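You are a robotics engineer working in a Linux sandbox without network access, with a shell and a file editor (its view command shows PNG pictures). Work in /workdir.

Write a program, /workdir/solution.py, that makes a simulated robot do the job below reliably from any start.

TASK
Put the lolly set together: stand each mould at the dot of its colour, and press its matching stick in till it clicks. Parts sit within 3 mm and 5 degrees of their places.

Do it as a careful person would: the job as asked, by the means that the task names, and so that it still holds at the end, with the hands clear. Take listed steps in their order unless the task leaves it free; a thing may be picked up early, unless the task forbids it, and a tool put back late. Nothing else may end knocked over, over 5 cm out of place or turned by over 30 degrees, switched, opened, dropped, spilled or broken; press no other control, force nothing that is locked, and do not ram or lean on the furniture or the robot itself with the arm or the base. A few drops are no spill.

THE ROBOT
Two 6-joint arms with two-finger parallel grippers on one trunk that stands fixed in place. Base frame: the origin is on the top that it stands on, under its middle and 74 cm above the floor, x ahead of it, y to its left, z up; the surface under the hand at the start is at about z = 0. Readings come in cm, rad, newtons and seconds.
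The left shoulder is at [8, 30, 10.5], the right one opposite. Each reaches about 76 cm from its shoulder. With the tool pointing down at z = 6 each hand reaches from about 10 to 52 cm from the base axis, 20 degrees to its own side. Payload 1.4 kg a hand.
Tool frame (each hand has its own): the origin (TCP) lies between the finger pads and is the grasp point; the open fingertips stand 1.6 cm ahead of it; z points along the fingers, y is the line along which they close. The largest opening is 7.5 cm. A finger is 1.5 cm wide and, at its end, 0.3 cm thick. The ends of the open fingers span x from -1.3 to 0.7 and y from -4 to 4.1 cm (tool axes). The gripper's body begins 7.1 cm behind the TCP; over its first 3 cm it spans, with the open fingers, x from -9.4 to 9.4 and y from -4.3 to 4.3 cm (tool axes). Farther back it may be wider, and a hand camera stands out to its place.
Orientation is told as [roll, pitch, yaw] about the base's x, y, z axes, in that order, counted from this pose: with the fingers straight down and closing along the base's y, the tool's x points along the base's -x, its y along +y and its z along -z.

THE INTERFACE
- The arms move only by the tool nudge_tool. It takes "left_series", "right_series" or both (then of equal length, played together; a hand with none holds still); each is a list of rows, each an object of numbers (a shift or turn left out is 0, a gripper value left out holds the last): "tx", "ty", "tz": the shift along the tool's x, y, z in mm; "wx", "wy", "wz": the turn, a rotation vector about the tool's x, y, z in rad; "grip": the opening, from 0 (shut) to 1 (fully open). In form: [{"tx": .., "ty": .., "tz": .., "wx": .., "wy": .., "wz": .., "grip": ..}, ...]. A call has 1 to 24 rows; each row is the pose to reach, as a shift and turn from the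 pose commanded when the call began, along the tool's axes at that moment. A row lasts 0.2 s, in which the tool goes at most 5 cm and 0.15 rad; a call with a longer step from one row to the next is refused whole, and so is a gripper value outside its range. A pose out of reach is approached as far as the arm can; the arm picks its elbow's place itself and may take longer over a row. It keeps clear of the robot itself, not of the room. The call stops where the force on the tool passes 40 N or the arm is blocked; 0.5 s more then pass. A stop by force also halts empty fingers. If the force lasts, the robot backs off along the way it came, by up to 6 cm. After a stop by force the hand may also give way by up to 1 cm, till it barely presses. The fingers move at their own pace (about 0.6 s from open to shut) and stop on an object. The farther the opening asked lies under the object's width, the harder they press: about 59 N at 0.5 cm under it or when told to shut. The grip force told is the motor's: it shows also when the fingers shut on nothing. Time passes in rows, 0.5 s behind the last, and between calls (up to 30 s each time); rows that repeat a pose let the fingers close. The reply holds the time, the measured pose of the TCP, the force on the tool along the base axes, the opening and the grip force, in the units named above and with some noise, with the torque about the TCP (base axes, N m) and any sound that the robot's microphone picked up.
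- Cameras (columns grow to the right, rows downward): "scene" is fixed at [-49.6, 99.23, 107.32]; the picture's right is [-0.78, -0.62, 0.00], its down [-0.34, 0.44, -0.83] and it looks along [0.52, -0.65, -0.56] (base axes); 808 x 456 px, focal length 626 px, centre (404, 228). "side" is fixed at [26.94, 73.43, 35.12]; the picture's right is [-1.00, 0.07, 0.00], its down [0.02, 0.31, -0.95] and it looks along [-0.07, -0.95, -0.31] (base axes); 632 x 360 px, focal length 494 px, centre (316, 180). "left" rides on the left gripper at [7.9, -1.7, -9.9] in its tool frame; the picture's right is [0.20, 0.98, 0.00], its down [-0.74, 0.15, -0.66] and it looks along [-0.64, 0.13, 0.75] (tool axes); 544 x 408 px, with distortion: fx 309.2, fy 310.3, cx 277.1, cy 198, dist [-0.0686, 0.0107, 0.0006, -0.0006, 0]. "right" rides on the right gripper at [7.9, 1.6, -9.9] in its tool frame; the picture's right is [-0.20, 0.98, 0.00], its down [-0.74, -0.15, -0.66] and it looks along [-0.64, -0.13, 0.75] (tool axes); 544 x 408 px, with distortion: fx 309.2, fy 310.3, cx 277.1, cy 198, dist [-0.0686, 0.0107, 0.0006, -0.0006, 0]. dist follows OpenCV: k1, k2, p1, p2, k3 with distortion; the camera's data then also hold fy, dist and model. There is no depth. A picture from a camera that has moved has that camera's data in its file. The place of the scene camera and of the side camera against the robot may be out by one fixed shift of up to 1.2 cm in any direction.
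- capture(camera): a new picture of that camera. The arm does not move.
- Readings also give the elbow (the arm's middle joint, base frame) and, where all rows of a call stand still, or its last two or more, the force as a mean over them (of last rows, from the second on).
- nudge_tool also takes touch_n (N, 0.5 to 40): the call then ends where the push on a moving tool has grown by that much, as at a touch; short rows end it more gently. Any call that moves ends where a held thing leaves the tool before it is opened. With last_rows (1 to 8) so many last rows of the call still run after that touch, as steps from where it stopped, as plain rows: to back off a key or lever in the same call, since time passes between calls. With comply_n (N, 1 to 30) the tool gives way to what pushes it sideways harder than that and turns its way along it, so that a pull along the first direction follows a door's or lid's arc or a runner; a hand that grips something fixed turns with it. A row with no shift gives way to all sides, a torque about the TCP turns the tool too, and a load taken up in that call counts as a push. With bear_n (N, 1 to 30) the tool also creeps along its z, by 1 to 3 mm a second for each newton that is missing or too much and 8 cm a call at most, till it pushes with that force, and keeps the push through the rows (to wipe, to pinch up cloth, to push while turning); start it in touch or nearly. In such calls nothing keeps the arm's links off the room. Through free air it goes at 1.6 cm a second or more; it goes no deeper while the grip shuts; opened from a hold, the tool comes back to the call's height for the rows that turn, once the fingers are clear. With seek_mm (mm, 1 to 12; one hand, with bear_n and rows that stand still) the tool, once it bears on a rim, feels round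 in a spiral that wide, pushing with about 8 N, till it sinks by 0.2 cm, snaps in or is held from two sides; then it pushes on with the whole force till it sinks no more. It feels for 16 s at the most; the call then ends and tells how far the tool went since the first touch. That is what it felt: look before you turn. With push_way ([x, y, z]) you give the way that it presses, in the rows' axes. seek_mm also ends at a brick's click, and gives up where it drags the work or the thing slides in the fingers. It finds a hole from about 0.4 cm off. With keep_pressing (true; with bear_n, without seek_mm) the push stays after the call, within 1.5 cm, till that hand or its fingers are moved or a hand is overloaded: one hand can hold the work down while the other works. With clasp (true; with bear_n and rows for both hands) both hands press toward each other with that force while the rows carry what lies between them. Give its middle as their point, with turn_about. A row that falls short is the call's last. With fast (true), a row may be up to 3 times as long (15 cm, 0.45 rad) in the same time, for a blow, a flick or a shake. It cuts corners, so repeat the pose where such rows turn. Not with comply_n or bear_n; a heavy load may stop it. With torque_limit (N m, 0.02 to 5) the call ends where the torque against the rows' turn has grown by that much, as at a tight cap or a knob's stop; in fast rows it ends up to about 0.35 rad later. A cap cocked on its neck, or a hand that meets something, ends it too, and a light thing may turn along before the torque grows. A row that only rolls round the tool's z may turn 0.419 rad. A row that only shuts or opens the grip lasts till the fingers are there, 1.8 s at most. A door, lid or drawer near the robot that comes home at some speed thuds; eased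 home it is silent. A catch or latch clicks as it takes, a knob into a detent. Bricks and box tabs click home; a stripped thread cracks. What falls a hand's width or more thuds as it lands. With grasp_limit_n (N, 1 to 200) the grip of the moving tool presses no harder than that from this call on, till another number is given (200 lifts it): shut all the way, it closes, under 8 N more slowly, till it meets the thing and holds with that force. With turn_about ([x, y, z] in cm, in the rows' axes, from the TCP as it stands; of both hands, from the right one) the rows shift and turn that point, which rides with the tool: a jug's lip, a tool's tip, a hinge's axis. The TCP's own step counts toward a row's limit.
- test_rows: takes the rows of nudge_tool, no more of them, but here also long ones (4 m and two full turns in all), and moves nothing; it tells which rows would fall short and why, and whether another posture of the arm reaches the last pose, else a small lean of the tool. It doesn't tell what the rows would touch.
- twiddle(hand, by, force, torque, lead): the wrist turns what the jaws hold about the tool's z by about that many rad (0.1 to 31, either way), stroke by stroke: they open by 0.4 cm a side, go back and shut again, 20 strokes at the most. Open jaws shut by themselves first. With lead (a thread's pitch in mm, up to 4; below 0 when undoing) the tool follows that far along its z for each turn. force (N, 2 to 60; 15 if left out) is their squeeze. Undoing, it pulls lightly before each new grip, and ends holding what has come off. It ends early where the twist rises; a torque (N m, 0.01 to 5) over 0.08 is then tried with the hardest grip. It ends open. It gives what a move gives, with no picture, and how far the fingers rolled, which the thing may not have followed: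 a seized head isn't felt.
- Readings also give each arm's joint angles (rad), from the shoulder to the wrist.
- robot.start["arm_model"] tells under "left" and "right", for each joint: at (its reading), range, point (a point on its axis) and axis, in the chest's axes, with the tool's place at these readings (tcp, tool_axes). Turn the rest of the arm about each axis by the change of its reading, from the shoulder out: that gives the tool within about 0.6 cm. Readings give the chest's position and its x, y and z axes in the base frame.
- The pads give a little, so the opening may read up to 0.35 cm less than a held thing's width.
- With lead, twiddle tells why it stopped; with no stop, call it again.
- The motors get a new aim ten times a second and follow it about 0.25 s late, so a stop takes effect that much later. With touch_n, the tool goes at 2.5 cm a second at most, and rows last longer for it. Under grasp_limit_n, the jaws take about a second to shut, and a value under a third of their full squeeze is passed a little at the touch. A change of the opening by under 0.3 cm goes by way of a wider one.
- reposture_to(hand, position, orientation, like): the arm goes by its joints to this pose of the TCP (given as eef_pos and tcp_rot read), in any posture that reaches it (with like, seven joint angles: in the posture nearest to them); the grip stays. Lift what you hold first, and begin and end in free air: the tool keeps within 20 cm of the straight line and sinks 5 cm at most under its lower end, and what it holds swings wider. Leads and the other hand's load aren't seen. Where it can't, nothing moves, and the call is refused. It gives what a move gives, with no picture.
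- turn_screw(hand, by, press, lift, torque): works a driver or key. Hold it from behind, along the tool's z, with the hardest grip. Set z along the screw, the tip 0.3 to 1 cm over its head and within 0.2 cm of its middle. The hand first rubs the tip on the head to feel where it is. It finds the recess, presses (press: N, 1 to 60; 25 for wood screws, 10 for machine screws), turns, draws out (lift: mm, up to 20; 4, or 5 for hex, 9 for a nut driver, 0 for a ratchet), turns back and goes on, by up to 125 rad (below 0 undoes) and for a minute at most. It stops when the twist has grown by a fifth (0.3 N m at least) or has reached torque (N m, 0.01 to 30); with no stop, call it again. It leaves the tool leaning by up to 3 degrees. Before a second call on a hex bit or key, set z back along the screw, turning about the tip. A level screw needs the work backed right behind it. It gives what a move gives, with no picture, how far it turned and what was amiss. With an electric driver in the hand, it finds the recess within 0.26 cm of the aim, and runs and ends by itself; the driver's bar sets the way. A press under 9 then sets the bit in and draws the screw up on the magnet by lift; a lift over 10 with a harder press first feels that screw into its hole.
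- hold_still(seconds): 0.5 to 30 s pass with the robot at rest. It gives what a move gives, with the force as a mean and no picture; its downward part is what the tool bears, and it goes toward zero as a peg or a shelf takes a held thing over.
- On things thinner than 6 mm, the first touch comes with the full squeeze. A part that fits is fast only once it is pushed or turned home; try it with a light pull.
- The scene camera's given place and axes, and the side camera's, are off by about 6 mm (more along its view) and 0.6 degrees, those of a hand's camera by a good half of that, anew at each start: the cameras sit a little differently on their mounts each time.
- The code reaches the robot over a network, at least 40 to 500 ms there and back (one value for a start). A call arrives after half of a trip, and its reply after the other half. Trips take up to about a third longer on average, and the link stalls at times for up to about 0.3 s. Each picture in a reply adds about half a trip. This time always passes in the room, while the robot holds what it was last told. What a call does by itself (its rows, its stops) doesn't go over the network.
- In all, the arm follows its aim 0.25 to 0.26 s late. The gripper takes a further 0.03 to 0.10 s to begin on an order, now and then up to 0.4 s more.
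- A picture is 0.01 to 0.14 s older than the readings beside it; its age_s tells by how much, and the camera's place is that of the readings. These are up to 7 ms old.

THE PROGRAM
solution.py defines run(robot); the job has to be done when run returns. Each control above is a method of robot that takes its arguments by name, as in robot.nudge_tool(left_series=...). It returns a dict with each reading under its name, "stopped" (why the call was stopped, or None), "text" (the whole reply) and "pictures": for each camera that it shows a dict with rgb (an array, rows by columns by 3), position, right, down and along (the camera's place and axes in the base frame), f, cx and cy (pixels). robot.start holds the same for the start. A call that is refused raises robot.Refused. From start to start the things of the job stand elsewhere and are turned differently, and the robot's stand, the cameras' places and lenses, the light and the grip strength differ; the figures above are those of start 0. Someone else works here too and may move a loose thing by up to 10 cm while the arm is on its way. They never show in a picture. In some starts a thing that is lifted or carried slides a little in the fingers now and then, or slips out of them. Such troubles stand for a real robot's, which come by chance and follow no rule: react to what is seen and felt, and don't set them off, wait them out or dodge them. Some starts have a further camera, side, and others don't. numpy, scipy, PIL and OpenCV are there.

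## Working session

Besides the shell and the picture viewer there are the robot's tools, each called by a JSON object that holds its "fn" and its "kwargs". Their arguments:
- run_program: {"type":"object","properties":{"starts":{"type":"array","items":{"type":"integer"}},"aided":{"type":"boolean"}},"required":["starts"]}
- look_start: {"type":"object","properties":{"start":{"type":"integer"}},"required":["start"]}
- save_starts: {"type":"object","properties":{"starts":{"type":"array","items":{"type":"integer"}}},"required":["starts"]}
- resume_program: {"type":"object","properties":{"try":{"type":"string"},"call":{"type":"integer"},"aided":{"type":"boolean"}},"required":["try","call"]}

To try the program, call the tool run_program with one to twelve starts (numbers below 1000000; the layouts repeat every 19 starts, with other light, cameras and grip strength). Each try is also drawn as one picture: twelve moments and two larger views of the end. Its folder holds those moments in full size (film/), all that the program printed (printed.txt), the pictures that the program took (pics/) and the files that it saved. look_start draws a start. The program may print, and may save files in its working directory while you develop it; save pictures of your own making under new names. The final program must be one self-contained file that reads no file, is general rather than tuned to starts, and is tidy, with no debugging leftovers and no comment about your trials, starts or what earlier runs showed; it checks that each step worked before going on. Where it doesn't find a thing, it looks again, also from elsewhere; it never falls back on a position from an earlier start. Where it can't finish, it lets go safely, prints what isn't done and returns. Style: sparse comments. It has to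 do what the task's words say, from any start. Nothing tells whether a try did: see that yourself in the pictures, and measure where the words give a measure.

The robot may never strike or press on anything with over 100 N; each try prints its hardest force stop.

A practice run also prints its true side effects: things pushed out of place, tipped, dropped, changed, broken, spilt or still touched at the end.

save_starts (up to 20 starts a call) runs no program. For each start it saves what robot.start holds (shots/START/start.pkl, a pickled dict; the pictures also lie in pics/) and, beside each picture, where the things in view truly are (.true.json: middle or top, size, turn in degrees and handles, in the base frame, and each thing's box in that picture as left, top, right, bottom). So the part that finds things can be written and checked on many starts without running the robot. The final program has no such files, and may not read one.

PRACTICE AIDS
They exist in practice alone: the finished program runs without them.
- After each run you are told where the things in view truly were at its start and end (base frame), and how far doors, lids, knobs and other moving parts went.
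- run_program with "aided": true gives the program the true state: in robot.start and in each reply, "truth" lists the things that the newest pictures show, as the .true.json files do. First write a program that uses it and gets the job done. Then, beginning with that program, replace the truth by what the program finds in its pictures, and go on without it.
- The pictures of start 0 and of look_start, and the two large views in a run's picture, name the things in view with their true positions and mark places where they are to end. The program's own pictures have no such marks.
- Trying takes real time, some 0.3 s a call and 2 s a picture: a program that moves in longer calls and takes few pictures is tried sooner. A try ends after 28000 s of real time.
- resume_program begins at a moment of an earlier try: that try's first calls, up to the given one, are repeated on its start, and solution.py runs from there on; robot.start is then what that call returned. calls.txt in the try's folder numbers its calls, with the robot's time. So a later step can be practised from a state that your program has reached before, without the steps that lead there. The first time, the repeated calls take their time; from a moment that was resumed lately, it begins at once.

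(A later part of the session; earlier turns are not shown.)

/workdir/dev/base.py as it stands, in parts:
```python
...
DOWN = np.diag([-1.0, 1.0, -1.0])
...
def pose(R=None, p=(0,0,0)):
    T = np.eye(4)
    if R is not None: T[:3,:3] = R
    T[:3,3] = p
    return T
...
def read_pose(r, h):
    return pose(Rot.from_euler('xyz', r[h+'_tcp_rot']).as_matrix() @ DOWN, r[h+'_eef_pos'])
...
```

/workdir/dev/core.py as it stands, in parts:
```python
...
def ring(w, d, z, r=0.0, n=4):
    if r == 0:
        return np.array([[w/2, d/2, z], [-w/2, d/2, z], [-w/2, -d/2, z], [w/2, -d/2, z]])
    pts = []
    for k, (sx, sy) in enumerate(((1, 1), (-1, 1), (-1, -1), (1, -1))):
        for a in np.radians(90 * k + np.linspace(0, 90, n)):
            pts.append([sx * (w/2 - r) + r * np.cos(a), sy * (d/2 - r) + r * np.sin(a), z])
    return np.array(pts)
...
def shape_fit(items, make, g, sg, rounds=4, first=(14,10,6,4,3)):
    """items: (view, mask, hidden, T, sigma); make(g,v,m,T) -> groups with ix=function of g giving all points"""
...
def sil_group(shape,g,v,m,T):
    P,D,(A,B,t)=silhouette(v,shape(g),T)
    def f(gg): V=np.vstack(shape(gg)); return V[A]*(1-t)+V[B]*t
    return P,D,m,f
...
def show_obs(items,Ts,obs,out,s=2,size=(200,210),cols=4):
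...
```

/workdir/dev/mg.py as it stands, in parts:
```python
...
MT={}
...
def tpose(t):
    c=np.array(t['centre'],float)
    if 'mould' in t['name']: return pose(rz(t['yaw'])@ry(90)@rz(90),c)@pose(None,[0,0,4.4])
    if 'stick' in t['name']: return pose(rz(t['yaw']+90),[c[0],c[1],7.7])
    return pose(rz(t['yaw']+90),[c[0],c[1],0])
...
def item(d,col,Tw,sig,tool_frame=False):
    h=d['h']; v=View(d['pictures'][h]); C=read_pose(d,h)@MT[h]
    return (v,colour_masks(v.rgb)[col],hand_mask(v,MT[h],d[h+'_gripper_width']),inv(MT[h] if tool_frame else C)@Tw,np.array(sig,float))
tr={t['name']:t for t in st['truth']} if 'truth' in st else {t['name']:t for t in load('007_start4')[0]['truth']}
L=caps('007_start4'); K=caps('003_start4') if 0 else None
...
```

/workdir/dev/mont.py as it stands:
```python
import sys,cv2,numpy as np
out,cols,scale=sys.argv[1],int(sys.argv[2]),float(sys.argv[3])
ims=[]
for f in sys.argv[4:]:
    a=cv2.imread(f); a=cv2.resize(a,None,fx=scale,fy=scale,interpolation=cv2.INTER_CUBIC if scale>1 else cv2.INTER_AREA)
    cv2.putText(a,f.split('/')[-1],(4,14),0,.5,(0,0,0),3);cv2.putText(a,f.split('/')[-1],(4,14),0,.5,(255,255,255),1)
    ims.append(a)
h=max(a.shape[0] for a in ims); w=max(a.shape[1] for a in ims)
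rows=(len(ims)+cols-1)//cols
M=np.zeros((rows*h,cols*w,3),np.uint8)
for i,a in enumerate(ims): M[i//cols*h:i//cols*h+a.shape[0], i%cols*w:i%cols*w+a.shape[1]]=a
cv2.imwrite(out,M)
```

View /workdir/v/a.png

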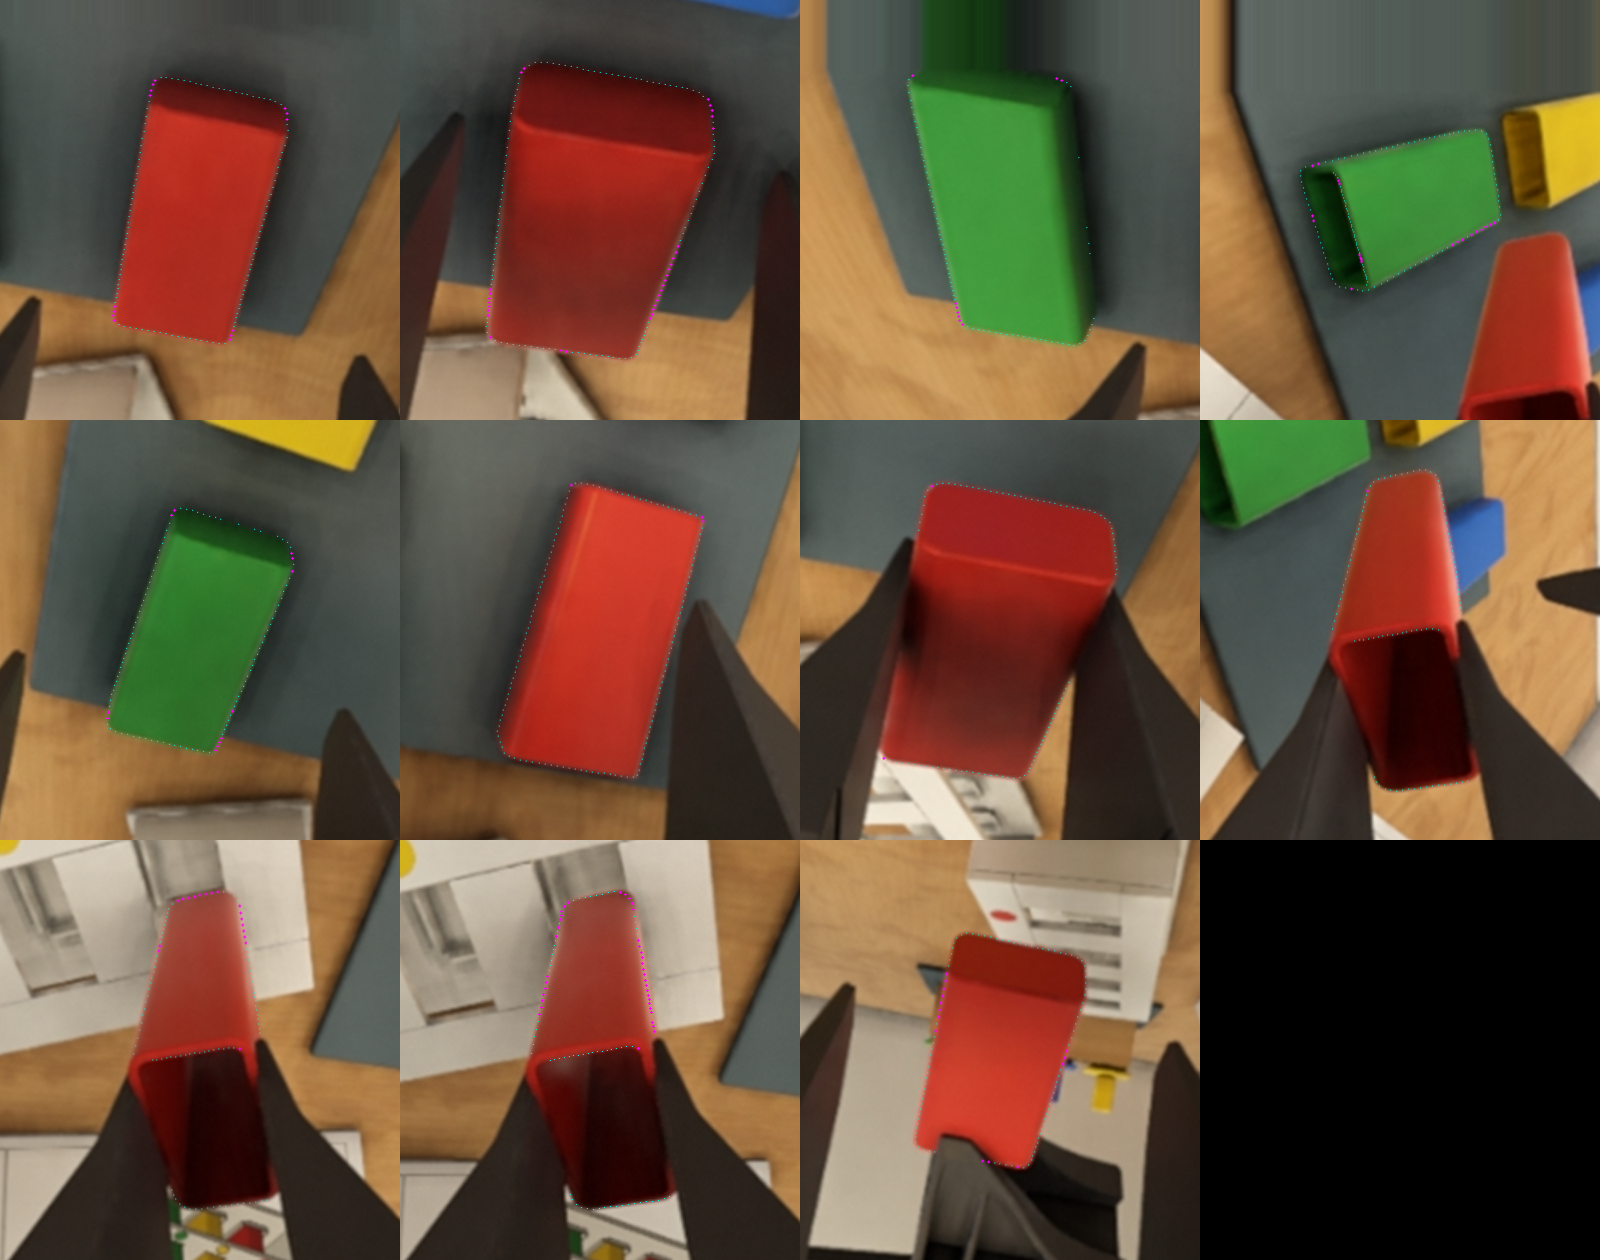

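```bash
cd /workdir; python - <<'E'
import cv2,numpy as np
def crop(f,x,y,w,h,s):
    a=cv2.imread(f)[y:y+h,x:x+w]; return cv2.resize(a,None,fx=s,fy=s,interpolation=cv2.INTER_CUBIC)
r='runs/003_start4/pics/'
A=np.hstack([cv2.imread(r+n+'_right.png') for n in ('022','025','027')])
r='runs/007_start4/pics/'
B=np.hstack([crop(r+'081_right.png',200,70,136,170,4),crop(r+'070_left.png',170,220,136,170,4),crop(r+'067_left.png',170,220,136,170,4)])
cv2.imwrite('v/a.png',np.vstack([A,B]))
E
```

```text
(no output)
```

View /workdir/v/a.png

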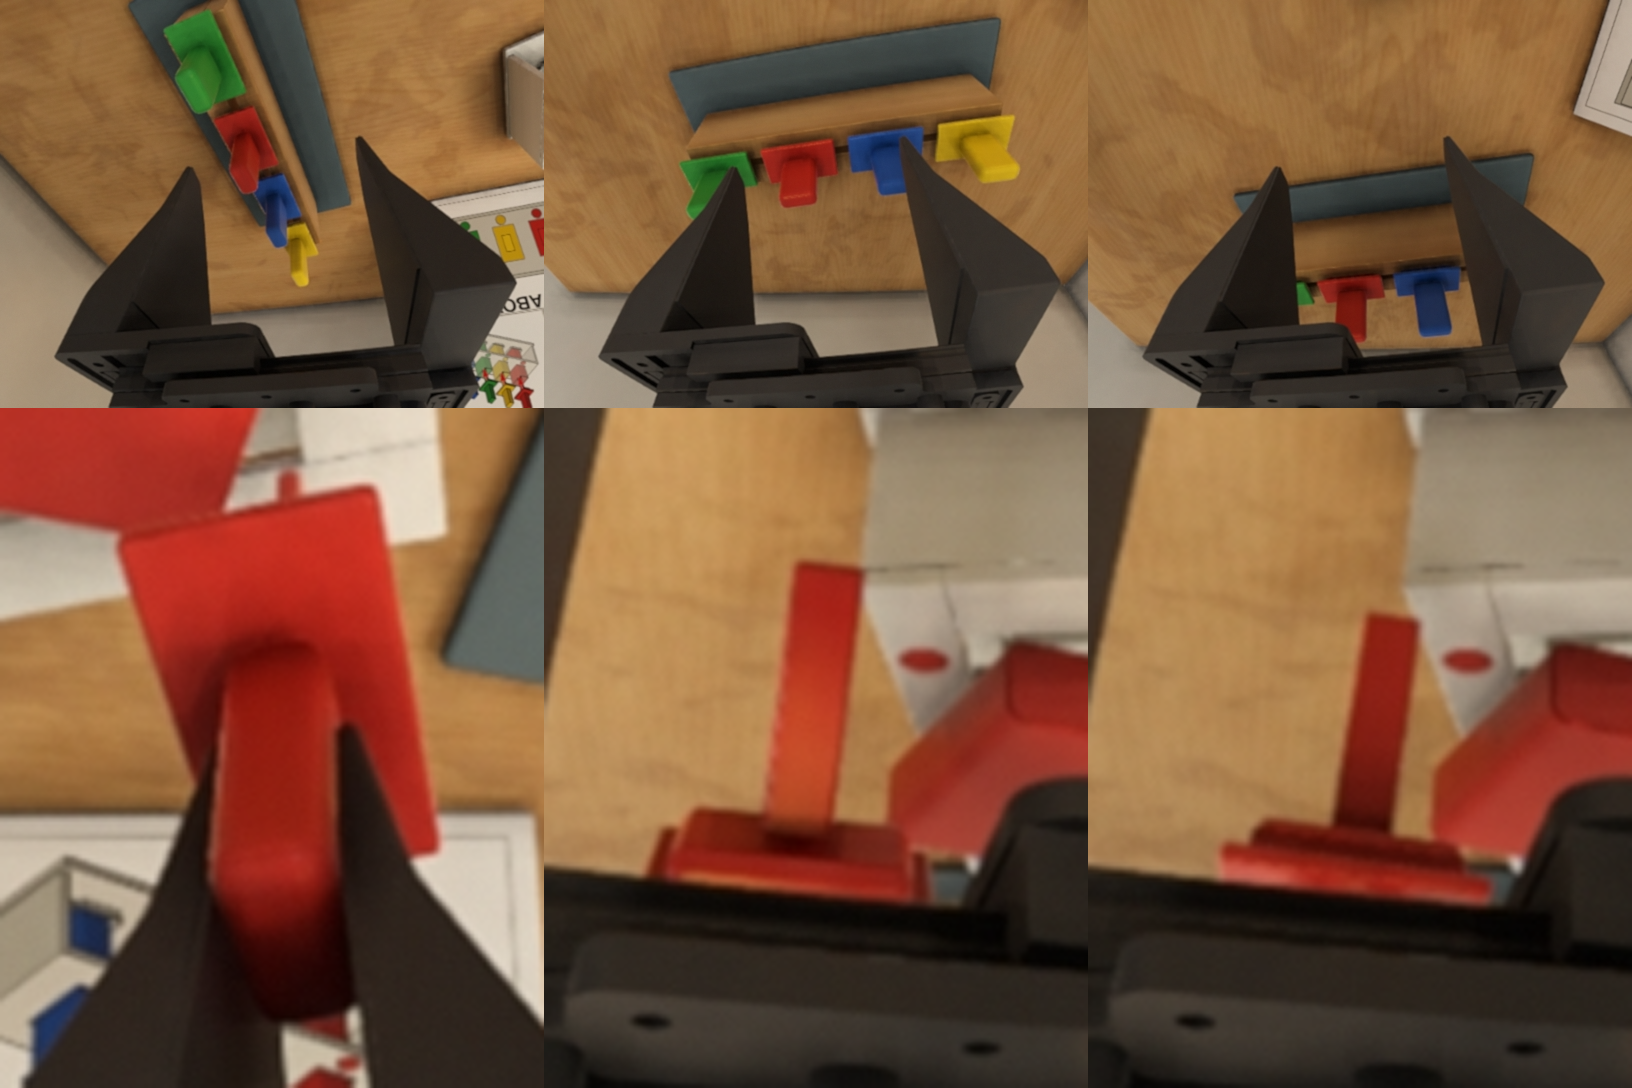

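```bash
cd /workdir/dev; cat > kg.py <<'E'
from mg import *
def rbox(w,d,z0,z1,r,top=False):
    R=[ring(w,d,z0,r)]
    if top:
        for a in np.radians([0,30,60,90]): R.append(ring(w-2*r*(1-np.cos(a)),d-2*r*(1-np.cos(a)),z1-r+r*np.sin(a),max(r*np.cos(a),1e-3)))
    else: R.append(ring(w,d,z1,r))
    return np.vstack(R)
# g: cap t, cap r, handle w,d,top,r, plug w,d,l, blade w,d
def shape(g,full=True):
    out=[rbox(5.2,3.0,0,g[0],g[1]),rbox(g[2],g[3],g[0],g[4],g[5],True)]
    if full: out+=[rbox(g[6],g[7],-g[8],0,.3),rbox(g[9],g[10],g[4]-10.3,-g[8],0)]
    return out
items=[]
std=[.5,.5,.3,2,2,3]
for i,cs in ((6,'green'),(7,'red'),(7,'yellow'),(8,'red'),(8,'blue')):
    items.append(item(K[i],cs,tpose(tr[cs+' lolly stick']),std))
X=pose(DOWN,[0,0,2.6])
items.append(item(L[30],'red',X,[.3,.05,.3,.7,3,.7],True))
for i in (25,26,28): items.append(item(L[i],'red',read_pose(L[i],'right')@X,[.6,.6,.6,3,3,3]))
FULL={id(it[0]):k>=5 for k,it in enumerate(items)}
def make(g,v,m,T): return [sil_group(lambda g:shape(g,FULL[id(v)]),g,v,m,T)]
g,Ts,obs=shape_fit(items,make,[.3,.12,2.2,1.2,4.4,.3,4.3,2.1,.7,1.2,.25],np.array([.1,.1,.2,.05,.3,.1,.2,.2,.3,.2,.1]),first=(16,12,8,6,4,3))
show_obs(items,Ts,obs,'../v/a.png',3,(130,150))
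print(MT['right']@Ts[5])
E
time python kg.py
```

```text
left [  8.301  -1.703 -10.674] 0.8701923076923077
right [  7.943   1.838 -10.214] 0.8847926267281107
[0.212 0.177 2.319 1.173 4.487 0.349 4.3   2.1   0.699 1.191 0.255] 0.167 [0.92 0.98 0.98 0.68 0.98 0.81 1.   0.96 1.  ]
[0.205 0.179 2.321 1.167 4.53  0.352 4.3   2.1   0.7   1.194 0.239] 0.177 [1.   1.   0.99 0.79 0.98 0.83 0.94 1.   1.  ]
[0.201 0.183 2.324 1.165 4.549 0.358 4.3   2.1   0.7   1.191 0.249] 0.177 [1.   1.   0.99 0.79 0.98 0.85 1.   0.96 1.  ]
[0.2   0.185 2.324 1.165 4.546 0.357 4.3   2.1   0.7   1.193 0.247] 0.176 [0.99 1.   0.99 0.79 0.98 0.85 1.   1.   1.  ]
[[-1.    -0.005 -0.024  0.098]
 [-0.005  1.    -0.001 -0.031]
 [ 0.024 -0.001 -1.     3.215]
 [ 0.     0.     0.     1.   ]]
real	0m8.179s
user	0m9.682s
sys	0m0.279s
```

View /workdir/v/a.png

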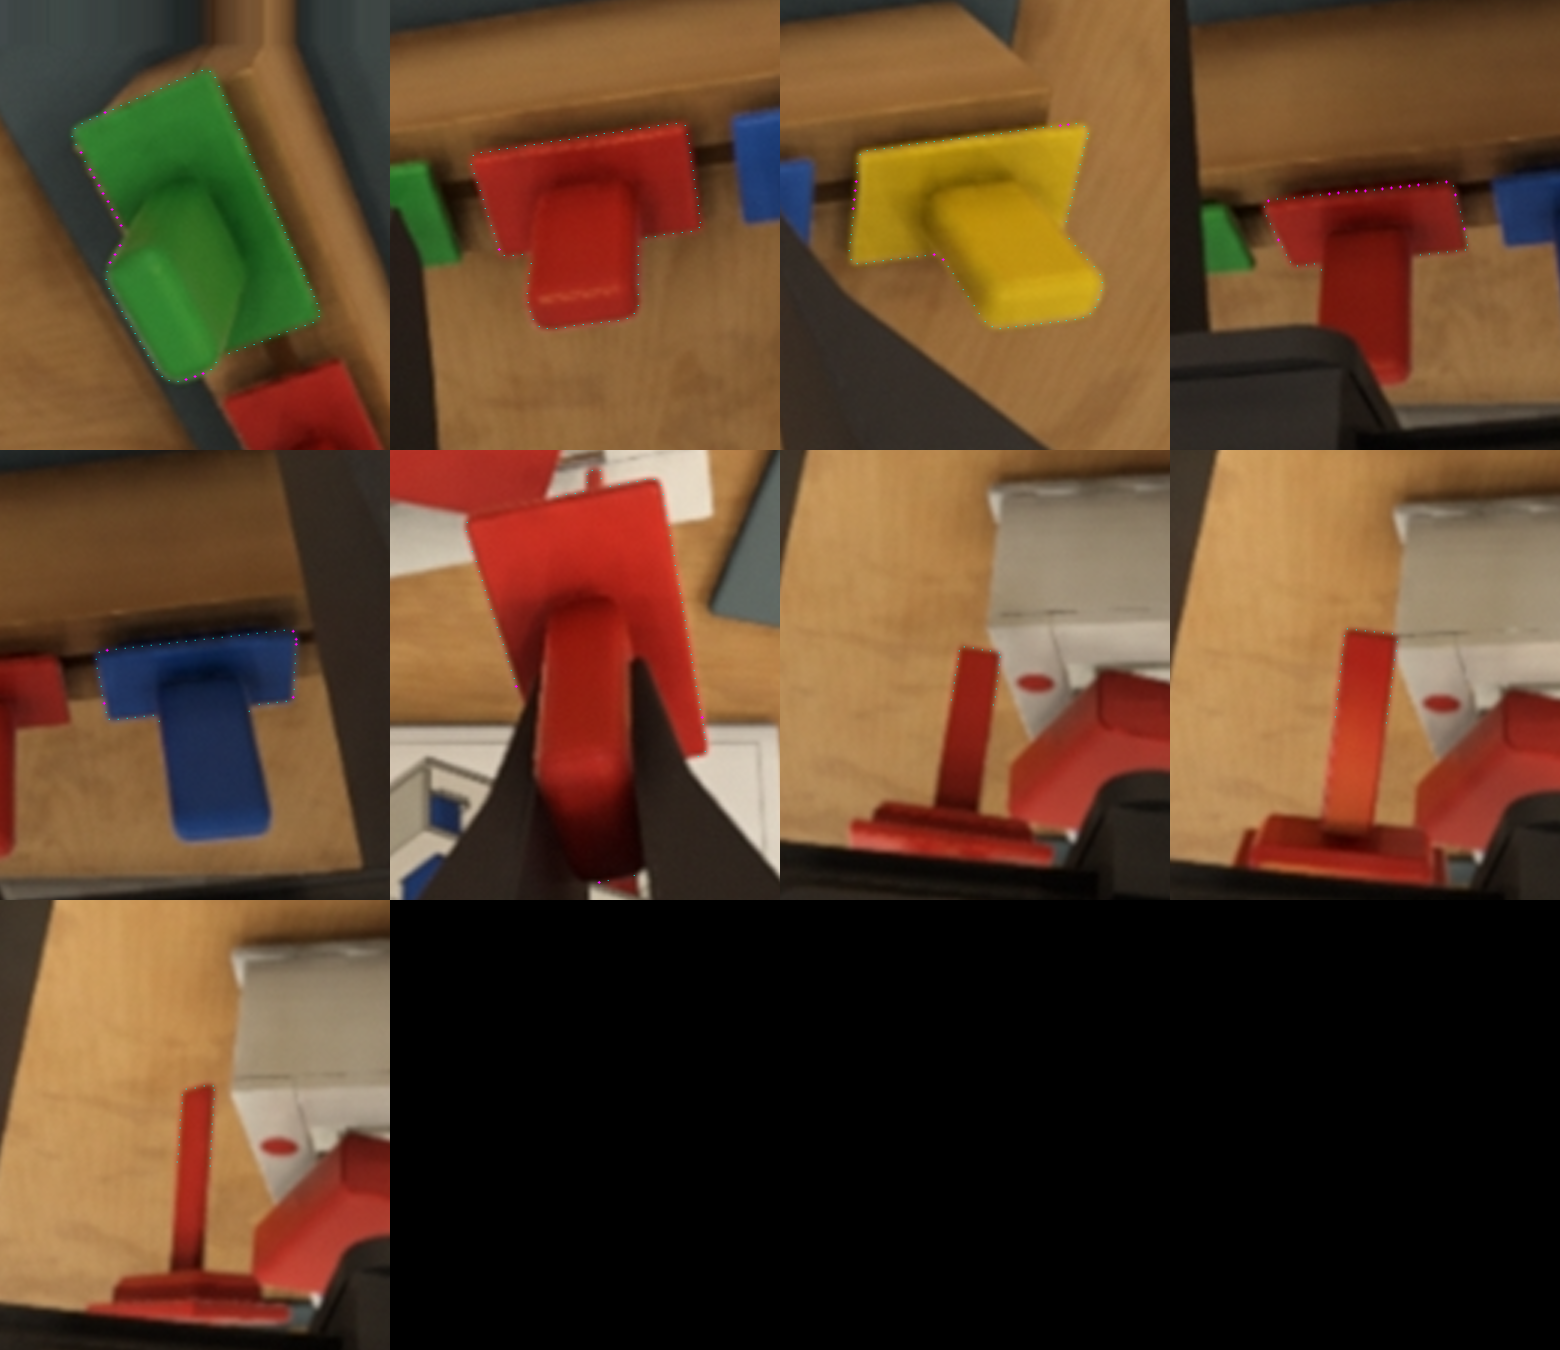

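```bash
cd /workdir; python dev/mont.py v/a.png 2 1.6 runs/003_start4/pics/{007_right,010_right,016_right,018_right}.png
```

```text
(no output)
```

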